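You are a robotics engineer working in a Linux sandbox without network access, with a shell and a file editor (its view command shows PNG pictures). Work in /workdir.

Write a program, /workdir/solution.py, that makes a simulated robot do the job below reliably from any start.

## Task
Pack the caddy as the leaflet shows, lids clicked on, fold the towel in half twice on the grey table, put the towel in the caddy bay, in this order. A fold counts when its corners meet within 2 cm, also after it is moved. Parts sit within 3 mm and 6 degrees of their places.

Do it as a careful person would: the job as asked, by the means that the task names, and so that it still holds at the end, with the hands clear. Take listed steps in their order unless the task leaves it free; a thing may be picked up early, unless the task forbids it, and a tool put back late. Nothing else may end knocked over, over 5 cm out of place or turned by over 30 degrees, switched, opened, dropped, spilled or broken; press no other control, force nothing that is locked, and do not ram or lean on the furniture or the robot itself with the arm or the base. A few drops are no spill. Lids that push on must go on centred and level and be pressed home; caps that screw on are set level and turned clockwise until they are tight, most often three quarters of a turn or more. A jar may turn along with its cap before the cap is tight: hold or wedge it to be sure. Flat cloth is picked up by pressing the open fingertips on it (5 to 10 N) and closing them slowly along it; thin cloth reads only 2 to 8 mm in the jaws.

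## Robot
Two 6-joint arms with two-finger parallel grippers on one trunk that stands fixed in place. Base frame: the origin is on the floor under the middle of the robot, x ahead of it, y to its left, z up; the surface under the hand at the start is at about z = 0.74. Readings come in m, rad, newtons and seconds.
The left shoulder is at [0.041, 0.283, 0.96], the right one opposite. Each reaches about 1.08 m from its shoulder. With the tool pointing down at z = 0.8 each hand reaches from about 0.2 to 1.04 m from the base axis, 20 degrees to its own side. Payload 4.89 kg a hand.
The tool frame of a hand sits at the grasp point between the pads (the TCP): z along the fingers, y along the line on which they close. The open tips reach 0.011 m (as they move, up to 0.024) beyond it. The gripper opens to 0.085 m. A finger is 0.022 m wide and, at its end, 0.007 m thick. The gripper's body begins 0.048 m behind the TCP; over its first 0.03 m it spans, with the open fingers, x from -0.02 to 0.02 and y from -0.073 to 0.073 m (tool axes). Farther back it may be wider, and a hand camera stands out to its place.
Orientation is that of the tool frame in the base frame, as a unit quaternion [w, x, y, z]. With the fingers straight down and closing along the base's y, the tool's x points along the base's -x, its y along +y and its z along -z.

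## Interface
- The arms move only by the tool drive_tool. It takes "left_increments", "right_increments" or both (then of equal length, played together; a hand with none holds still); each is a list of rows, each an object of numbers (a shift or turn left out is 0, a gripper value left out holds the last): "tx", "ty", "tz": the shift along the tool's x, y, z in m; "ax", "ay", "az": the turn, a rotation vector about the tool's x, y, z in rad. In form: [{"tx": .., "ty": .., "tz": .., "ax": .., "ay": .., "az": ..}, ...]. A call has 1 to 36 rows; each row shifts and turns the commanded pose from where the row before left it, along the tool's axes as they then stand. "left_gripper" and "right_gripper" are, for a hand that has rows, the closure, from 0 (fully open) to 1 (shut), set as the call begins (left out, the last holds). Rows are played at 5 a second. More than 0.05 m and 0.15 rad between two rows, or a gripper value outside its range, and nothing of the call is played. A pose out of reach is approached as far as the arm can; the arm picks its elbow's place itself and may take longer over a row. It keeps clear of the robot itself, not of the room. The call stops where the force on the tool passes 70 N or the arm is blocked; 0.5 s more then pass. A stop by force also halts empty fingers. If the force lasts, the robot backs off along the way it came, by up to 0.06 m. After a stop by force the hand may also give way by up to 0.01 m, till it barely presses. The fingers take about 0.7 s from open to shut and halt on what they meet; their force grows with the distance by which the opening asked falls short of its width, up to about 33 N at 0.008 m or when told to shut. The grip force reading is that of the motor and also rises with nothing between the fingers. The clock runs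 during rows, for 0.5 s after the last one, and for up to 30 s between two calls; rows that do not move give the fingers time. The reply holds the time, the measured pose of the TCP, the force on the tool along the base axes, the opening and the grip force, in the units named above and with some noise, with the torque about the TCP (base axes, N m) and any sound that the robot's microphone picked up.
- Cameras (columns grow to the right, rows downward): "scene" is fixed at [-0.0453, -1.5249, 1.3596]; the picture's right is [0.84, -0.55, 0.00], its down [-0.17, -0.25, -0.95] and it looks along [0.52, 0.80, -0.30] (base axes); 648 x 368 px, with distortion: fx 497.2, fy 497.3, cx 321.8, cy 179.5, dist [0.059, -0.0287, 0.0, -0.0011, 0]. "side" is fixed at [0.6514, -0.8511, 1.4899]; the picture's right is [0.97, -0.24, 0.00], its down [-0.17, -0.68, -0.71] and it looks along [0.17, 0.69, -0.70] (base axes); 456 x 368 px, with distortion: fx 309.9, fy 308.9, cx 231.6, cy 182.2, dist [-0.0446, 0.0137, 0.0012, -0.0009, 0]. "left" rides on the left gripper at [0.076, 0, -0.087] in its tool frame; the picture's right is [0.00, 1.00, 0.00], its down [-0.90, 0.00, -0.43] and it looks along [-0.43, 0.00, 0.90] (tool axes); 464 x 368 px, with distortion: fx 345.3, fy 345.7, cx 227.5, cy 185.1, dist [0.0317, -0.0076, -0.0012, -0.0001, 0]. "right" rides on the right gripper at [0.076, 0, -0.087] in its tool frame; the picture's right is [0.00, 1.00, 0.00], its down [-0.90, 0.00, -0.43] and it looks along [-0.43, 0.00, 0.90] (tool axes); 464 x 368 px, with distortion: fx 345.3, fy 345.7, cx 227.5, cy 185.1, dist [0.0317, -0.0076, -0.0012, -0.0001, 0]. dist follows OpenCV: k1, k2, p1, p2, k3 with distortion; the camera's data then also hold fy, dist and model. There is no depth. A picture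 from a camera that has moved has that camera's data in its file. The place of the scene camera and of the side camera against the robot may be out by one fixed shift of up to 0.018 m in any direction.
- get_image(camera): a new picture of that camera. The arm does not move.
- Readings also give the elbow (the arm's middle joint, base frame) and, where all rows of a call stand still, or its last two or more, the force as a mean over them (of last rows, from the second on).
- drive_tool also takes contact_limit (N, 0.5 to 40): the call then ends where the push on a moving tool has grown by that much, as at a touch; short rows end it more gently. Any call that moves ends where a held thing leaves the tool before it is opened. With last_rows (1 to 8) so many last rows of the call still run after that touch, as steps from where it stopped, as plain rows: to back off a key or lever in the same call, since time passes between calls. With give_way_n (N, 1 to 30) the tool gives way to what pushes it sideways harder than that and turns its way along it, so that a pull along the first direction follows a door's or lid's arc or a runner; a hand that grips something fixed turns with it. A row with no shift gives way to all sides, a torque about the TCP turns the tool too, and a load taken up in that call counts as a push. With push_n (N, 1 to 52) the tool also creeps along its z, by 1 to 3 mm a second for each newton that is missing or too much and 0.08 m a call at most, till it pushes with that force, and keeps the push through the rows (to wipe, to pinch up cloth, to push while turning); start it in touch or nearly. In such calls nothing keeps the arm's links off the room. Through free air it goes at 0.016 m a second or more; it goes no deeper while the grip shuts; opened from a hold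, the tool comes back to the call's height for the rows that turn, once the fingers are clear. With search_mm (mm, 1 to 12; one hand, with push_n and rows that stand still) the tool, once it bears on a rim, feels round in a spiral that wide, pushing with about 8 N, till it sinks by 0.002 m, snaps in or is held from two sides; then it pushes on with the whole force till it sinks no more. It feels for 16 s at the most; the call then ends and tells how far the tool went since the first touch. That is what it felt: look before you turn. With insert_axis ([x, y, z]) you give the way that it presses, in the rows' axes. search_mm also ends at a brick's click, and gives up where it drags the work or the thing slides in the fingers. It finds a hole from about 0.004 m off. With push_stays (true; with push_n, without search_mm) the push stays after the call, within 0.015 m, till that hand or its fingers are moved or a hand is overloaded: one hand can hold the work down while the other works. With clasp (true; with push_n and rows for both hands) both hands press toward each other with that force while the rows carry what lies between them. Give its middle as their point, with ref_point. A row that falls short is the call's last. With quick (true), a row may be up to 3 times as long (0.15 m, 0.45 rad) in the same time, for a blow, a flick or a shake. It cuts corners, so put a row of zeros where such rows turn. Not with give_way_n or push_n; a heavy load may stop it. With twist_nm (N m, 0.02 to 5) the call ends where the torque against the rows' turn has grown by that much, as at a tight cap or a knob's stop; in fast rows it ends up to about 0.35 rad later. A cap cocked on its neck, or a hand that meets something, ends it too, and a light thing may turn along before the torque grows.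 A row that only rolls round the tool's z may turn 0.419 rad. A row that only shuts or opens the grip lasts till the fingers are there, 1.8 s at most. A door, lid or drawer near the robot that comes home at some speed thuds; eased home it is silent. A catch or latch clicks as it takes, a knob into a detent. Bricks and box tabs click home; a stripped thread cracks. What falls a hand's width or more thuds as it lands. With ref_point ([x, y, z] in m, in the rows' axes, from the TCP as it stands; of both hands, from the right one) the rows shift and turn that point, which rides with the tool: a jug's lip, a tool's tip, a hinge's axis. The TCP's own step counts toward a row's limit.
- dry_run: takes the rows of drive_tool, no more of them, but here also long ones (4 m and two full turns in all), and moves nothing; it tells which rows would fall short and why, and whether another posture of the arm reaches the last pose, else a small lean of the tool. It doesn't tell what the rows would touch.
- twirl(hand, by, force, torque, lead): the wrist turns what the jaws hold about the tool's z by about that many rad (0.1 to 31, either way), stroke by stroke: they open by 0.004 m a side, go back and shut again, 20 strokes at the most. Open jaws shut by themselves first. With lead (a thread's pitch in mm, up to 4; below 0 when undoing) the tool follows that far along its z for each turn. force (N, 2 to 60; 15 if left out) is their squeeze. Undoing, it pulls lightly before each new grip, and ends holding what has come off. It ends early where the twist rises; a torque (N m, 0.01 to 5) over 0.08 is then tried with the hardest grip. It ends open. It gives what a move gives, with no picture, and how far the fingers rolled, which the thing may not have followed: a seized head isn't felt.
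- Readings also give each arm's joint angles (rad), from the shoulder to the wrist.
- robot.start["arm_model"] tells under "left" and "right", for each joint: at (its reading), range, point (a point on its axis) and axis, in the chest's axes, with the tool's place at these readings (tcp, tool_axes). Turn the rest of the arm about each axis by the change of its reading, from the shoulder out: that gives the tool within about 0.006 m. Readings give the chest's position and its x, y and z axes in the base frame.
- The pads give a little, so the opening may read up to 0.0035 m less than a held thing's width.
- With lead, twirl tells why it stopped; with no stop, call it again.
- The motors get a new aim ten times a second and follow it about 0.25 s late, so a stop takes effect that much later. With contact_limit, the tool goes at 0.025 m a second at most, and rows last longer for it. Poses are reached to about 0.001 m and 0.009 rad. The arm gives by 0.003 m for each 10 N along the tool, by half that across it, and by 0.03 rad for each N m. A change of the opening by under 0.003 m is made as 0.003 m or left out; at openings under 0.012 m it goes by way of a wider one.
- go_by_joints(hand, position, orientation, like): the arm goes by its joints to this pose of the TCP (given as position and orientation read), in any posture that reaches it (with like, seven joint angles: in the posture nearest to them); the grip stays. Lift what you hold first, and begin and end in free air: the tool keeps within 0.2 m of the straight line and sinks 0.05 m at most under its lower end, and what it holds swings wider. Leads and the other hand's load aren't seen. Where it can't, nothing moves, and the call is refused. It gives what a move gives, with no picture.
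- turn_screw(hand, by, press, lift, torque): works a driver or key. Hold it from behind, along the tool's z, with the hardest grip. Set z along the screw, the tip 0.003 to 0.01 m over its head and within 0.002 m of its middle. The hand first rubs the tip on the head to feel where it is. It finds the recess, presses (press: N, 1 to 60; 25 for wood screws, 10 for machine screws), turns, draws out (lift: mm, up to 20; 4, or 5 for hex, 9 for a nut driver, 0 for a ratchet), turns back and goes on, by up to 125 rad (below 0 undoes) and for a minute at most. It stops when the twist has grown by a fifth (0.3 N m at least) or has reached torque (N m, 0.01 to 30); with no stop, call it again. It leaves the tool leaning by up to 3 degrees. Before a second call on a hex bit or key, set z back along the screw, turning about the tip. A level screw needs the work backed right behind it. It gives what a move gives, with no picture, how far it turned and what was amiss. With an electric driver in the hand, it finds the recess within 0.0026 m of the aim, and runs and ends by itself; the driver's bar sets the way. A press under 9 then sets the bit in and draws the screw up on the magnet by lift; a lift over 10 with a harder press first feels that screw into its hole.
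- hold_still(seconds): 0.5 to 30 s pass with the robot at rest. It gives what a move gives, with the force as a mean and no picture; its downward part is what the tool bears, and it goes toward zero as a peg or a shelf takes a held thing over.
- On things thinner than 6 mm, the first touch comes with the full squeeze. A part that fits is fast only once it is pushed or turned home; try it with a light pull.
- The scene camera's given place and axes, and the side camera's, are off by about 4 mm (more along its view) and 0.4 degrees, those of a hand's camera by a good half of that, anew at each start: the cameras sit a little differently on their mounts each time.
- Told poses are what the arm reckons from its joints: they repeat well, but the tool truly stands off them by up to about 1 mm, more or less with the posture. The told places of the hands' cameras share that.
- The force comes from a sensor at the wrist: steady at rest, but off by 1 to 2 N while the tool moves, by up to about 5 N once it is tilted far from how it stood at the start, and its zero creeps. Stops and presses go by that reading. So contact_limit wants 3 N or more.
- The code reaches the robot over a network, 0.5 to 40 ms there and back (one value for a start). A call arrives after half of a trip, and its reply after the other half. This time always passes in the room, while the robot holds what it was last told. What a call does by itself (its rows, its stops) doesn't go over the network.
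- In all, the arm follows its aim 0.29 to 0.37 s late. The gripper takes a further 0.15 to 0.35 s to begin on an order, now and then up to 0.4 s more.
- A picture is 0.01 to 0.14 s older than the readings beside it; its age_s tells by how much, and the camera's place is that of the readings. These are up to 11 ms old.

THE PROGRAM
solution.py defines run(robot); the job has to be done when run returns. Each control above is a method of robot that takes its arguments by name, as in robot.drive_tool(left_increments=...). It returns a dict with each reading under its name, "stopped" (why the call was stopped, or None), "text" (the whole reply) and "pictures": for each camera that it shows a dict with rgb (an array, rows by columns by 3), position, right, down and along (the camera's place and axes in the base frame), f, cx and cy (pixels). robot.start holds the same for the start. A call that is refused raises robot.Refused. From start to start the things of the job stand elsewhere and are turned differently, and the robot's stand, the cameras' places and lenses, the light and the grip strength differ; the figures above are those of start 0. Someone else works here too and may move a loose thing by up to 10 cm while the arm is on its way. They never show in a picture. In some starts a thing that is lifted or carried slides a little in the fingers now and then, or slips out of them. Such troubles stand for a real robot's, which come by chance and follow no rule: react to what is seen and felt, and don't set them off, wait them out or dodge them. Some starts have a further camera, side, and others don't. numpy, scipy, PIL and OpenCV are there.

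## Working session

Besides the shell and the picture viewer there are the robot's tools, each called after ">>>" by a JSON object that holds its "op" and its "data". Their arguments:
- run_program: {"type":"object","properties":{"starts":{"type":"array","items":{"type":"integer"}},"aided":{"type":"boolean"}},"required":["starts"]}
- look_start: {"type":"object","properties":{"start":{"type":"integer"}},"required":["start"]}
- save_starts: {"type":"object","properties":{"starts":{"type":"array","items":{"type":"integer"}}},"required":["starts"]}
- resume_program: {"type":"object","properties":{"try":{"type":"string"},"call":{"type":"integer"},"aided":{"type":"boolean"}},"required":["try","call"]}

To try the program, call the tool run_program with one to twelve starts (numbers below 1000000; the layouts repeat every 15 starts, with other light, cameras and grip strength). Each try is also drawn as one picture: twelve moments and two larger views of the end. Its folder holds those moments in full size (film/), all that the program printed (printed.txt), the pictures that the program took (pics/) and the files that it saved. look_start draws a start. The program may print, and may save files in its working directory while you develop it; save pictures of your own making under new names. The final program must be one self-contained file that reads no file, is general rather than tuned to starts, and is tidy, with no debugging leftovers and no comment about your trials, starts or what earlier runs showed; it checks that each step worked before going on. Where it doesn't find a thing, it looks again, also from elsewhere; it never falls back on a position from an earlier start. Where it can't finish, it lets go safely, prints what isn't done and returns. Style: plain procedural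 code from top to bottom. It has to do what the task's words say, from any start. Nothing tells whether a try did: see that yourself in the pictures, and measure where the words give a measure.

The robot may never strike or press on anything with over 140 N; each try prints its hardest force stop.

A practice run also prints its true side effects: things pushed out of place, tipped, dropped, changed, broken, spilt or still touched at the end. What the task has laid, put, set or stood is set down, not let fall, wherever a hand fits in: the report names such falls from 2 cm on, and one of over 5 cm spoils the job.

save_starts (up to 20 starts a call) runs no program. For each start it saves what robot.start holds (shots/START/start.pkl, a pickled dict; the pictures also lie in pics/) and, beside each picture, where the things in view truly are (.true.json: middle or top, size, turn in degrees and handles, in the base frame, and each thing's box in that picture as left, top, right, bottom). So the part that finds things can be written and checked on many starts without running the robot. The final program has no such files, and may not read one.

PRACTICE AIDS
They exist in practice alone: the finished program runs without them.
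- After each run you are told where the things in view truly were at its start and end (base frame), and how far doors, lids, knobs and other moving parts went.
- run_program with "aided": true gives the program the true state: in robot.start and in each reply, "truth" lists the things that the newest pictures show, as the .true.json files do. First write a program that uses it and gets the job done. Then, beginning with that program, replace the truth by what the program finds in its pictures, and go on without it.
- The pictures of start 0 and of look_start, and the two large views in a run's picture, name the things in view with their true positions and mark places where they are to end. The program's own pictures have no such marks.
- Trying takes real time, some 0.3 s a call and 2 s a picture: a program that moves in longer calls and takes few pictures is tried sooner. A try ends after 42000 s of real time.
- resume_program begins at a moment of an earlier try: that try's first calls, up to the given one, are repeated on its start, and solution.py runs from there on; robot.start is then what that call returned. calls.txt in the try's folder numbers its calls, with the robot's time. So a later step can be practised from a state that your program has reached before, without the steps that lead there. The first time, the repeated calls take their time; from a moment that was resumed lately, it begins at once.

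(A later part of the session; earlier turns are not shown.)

View /workdir/v/e50.png

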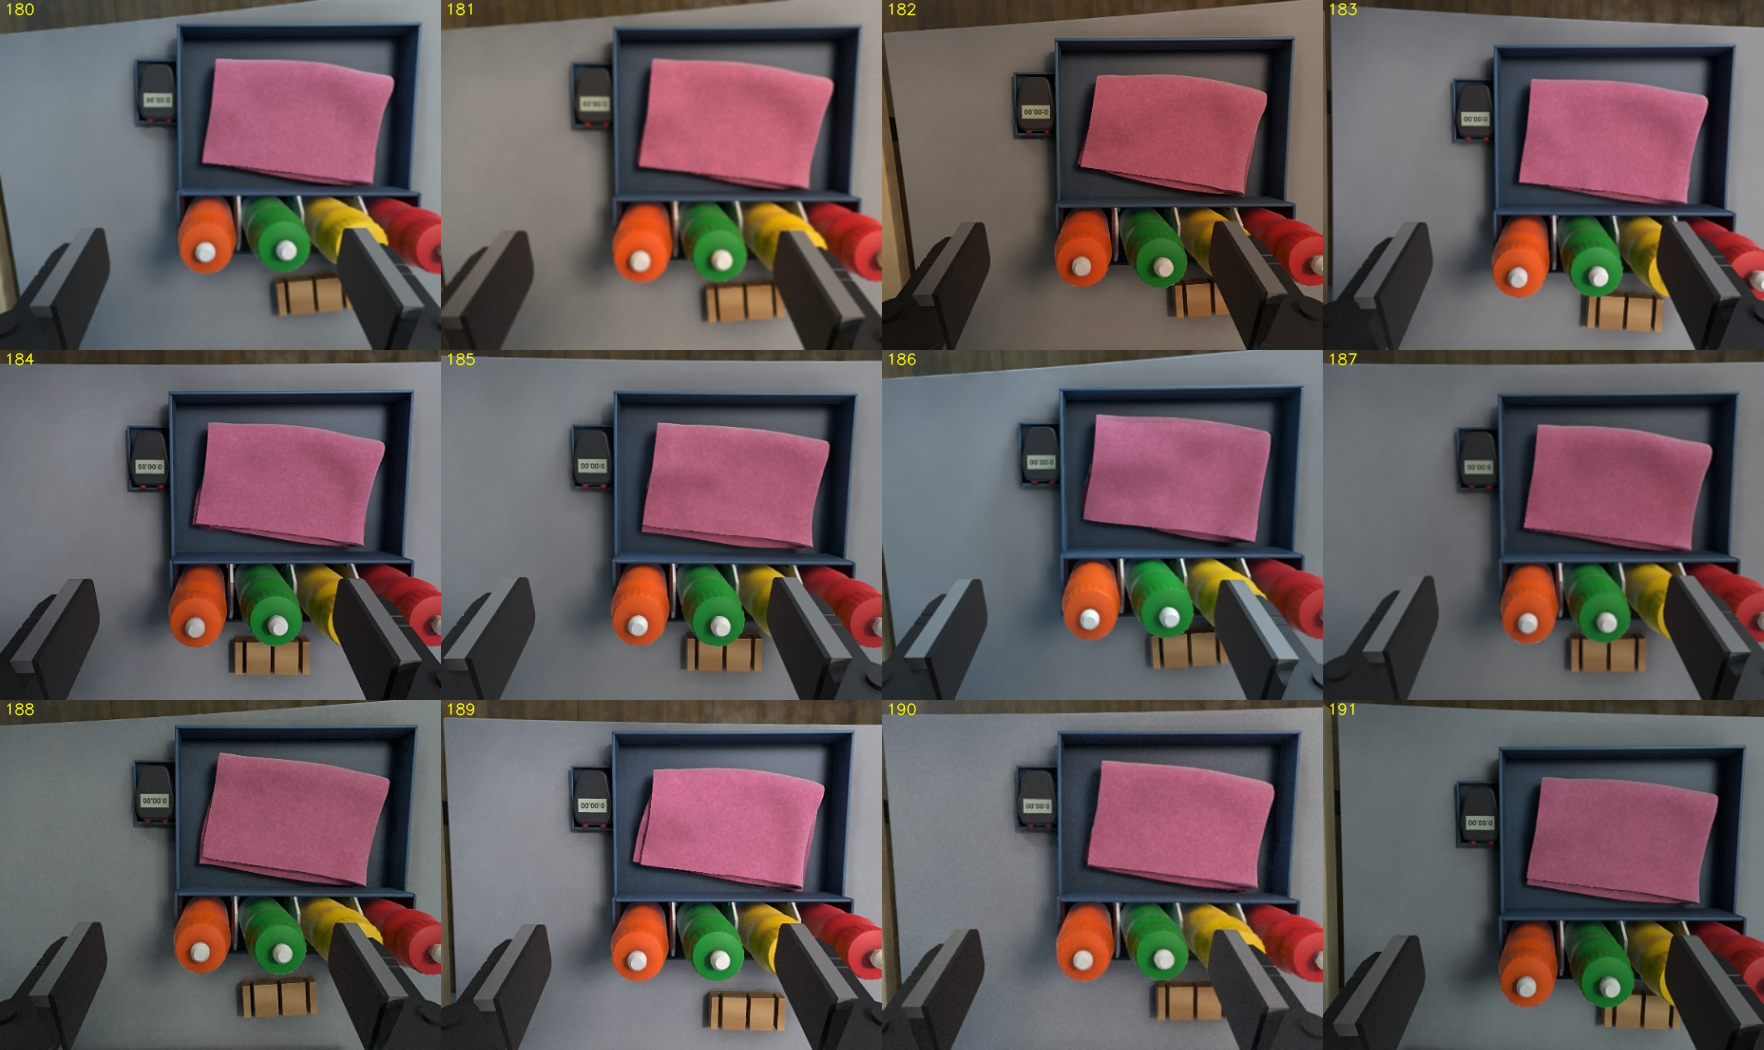

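View /workdir/v/e50s.png

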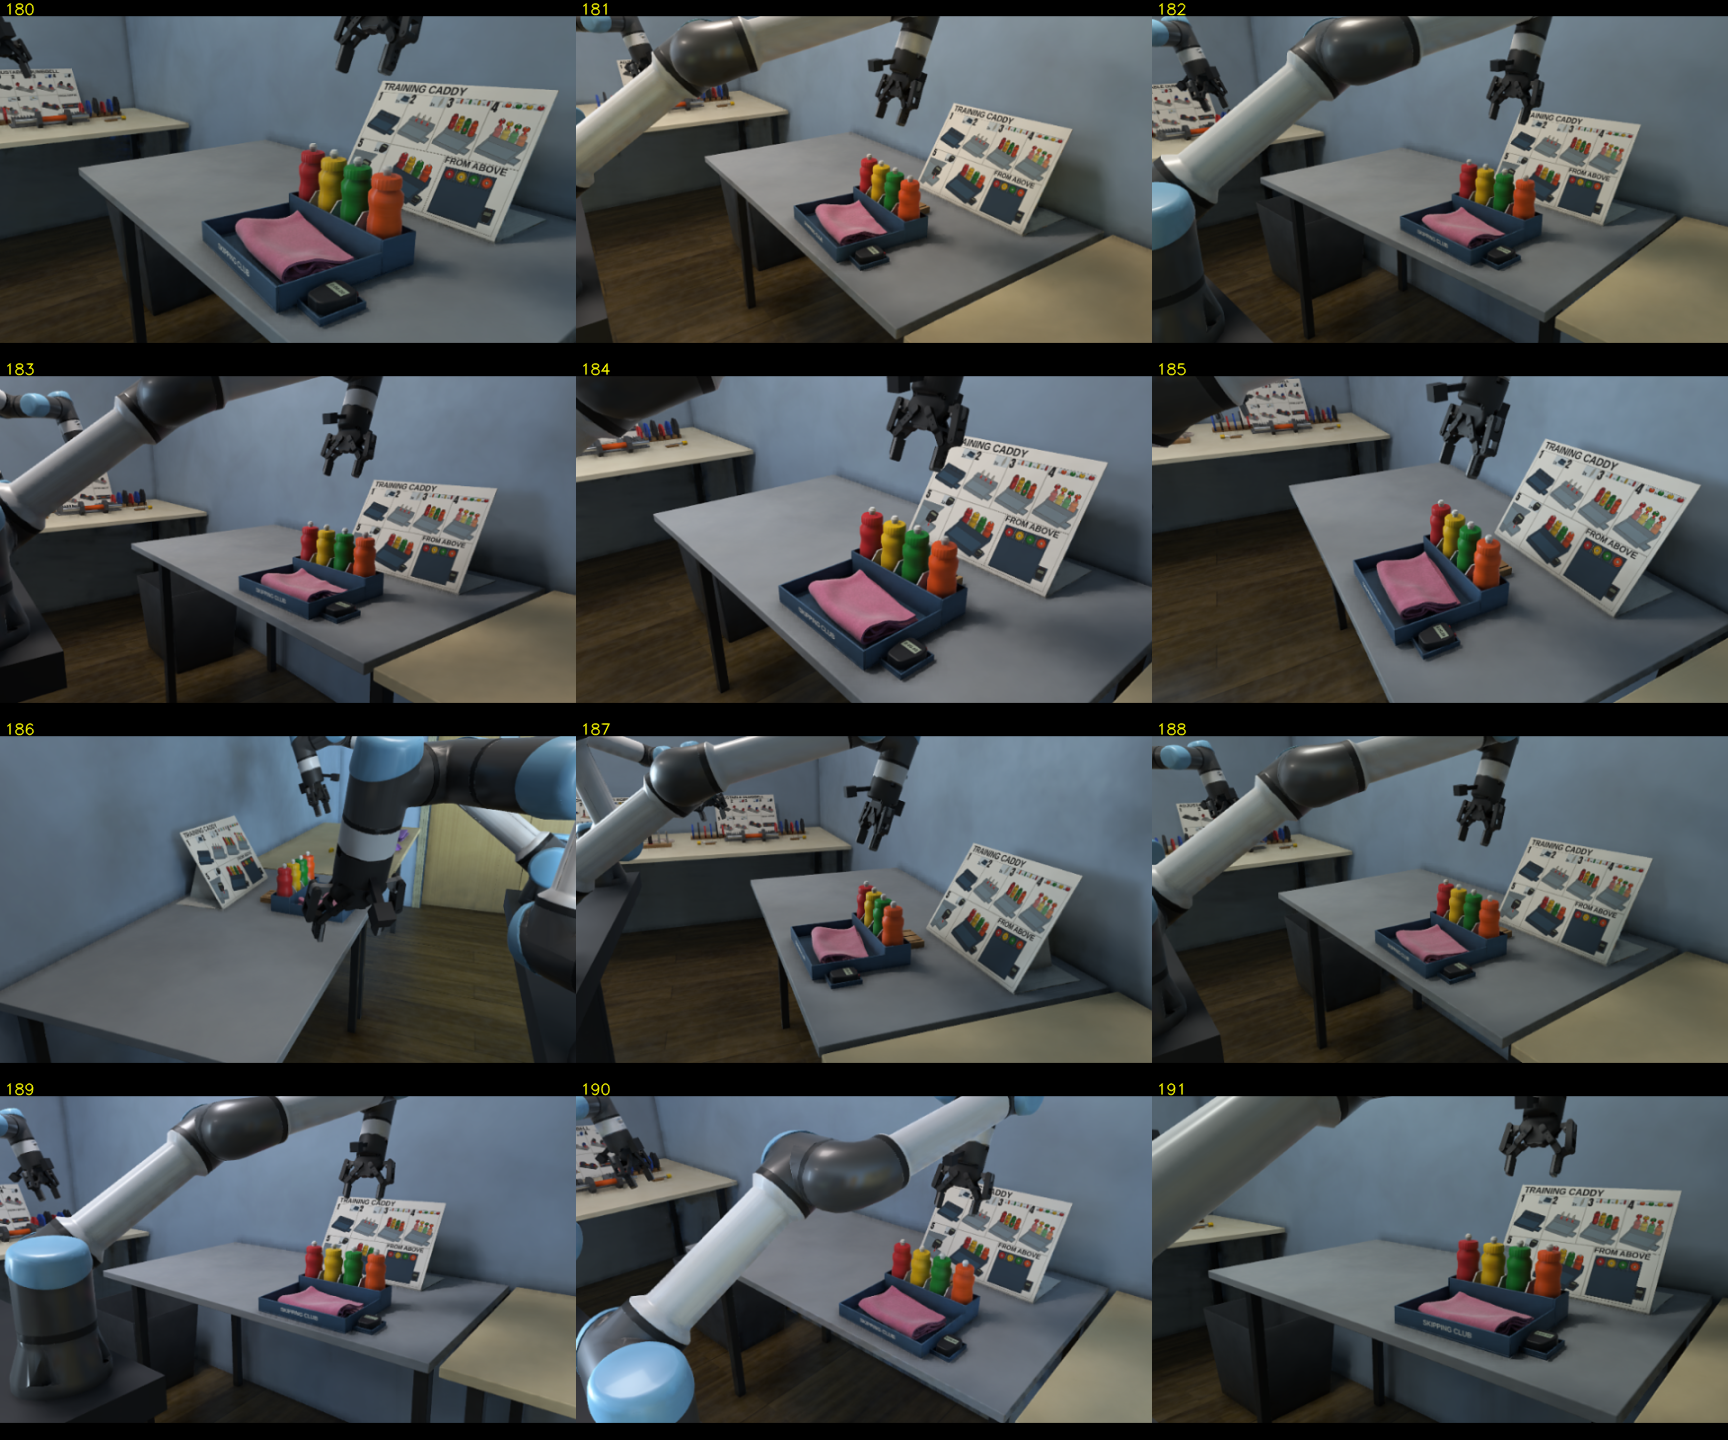

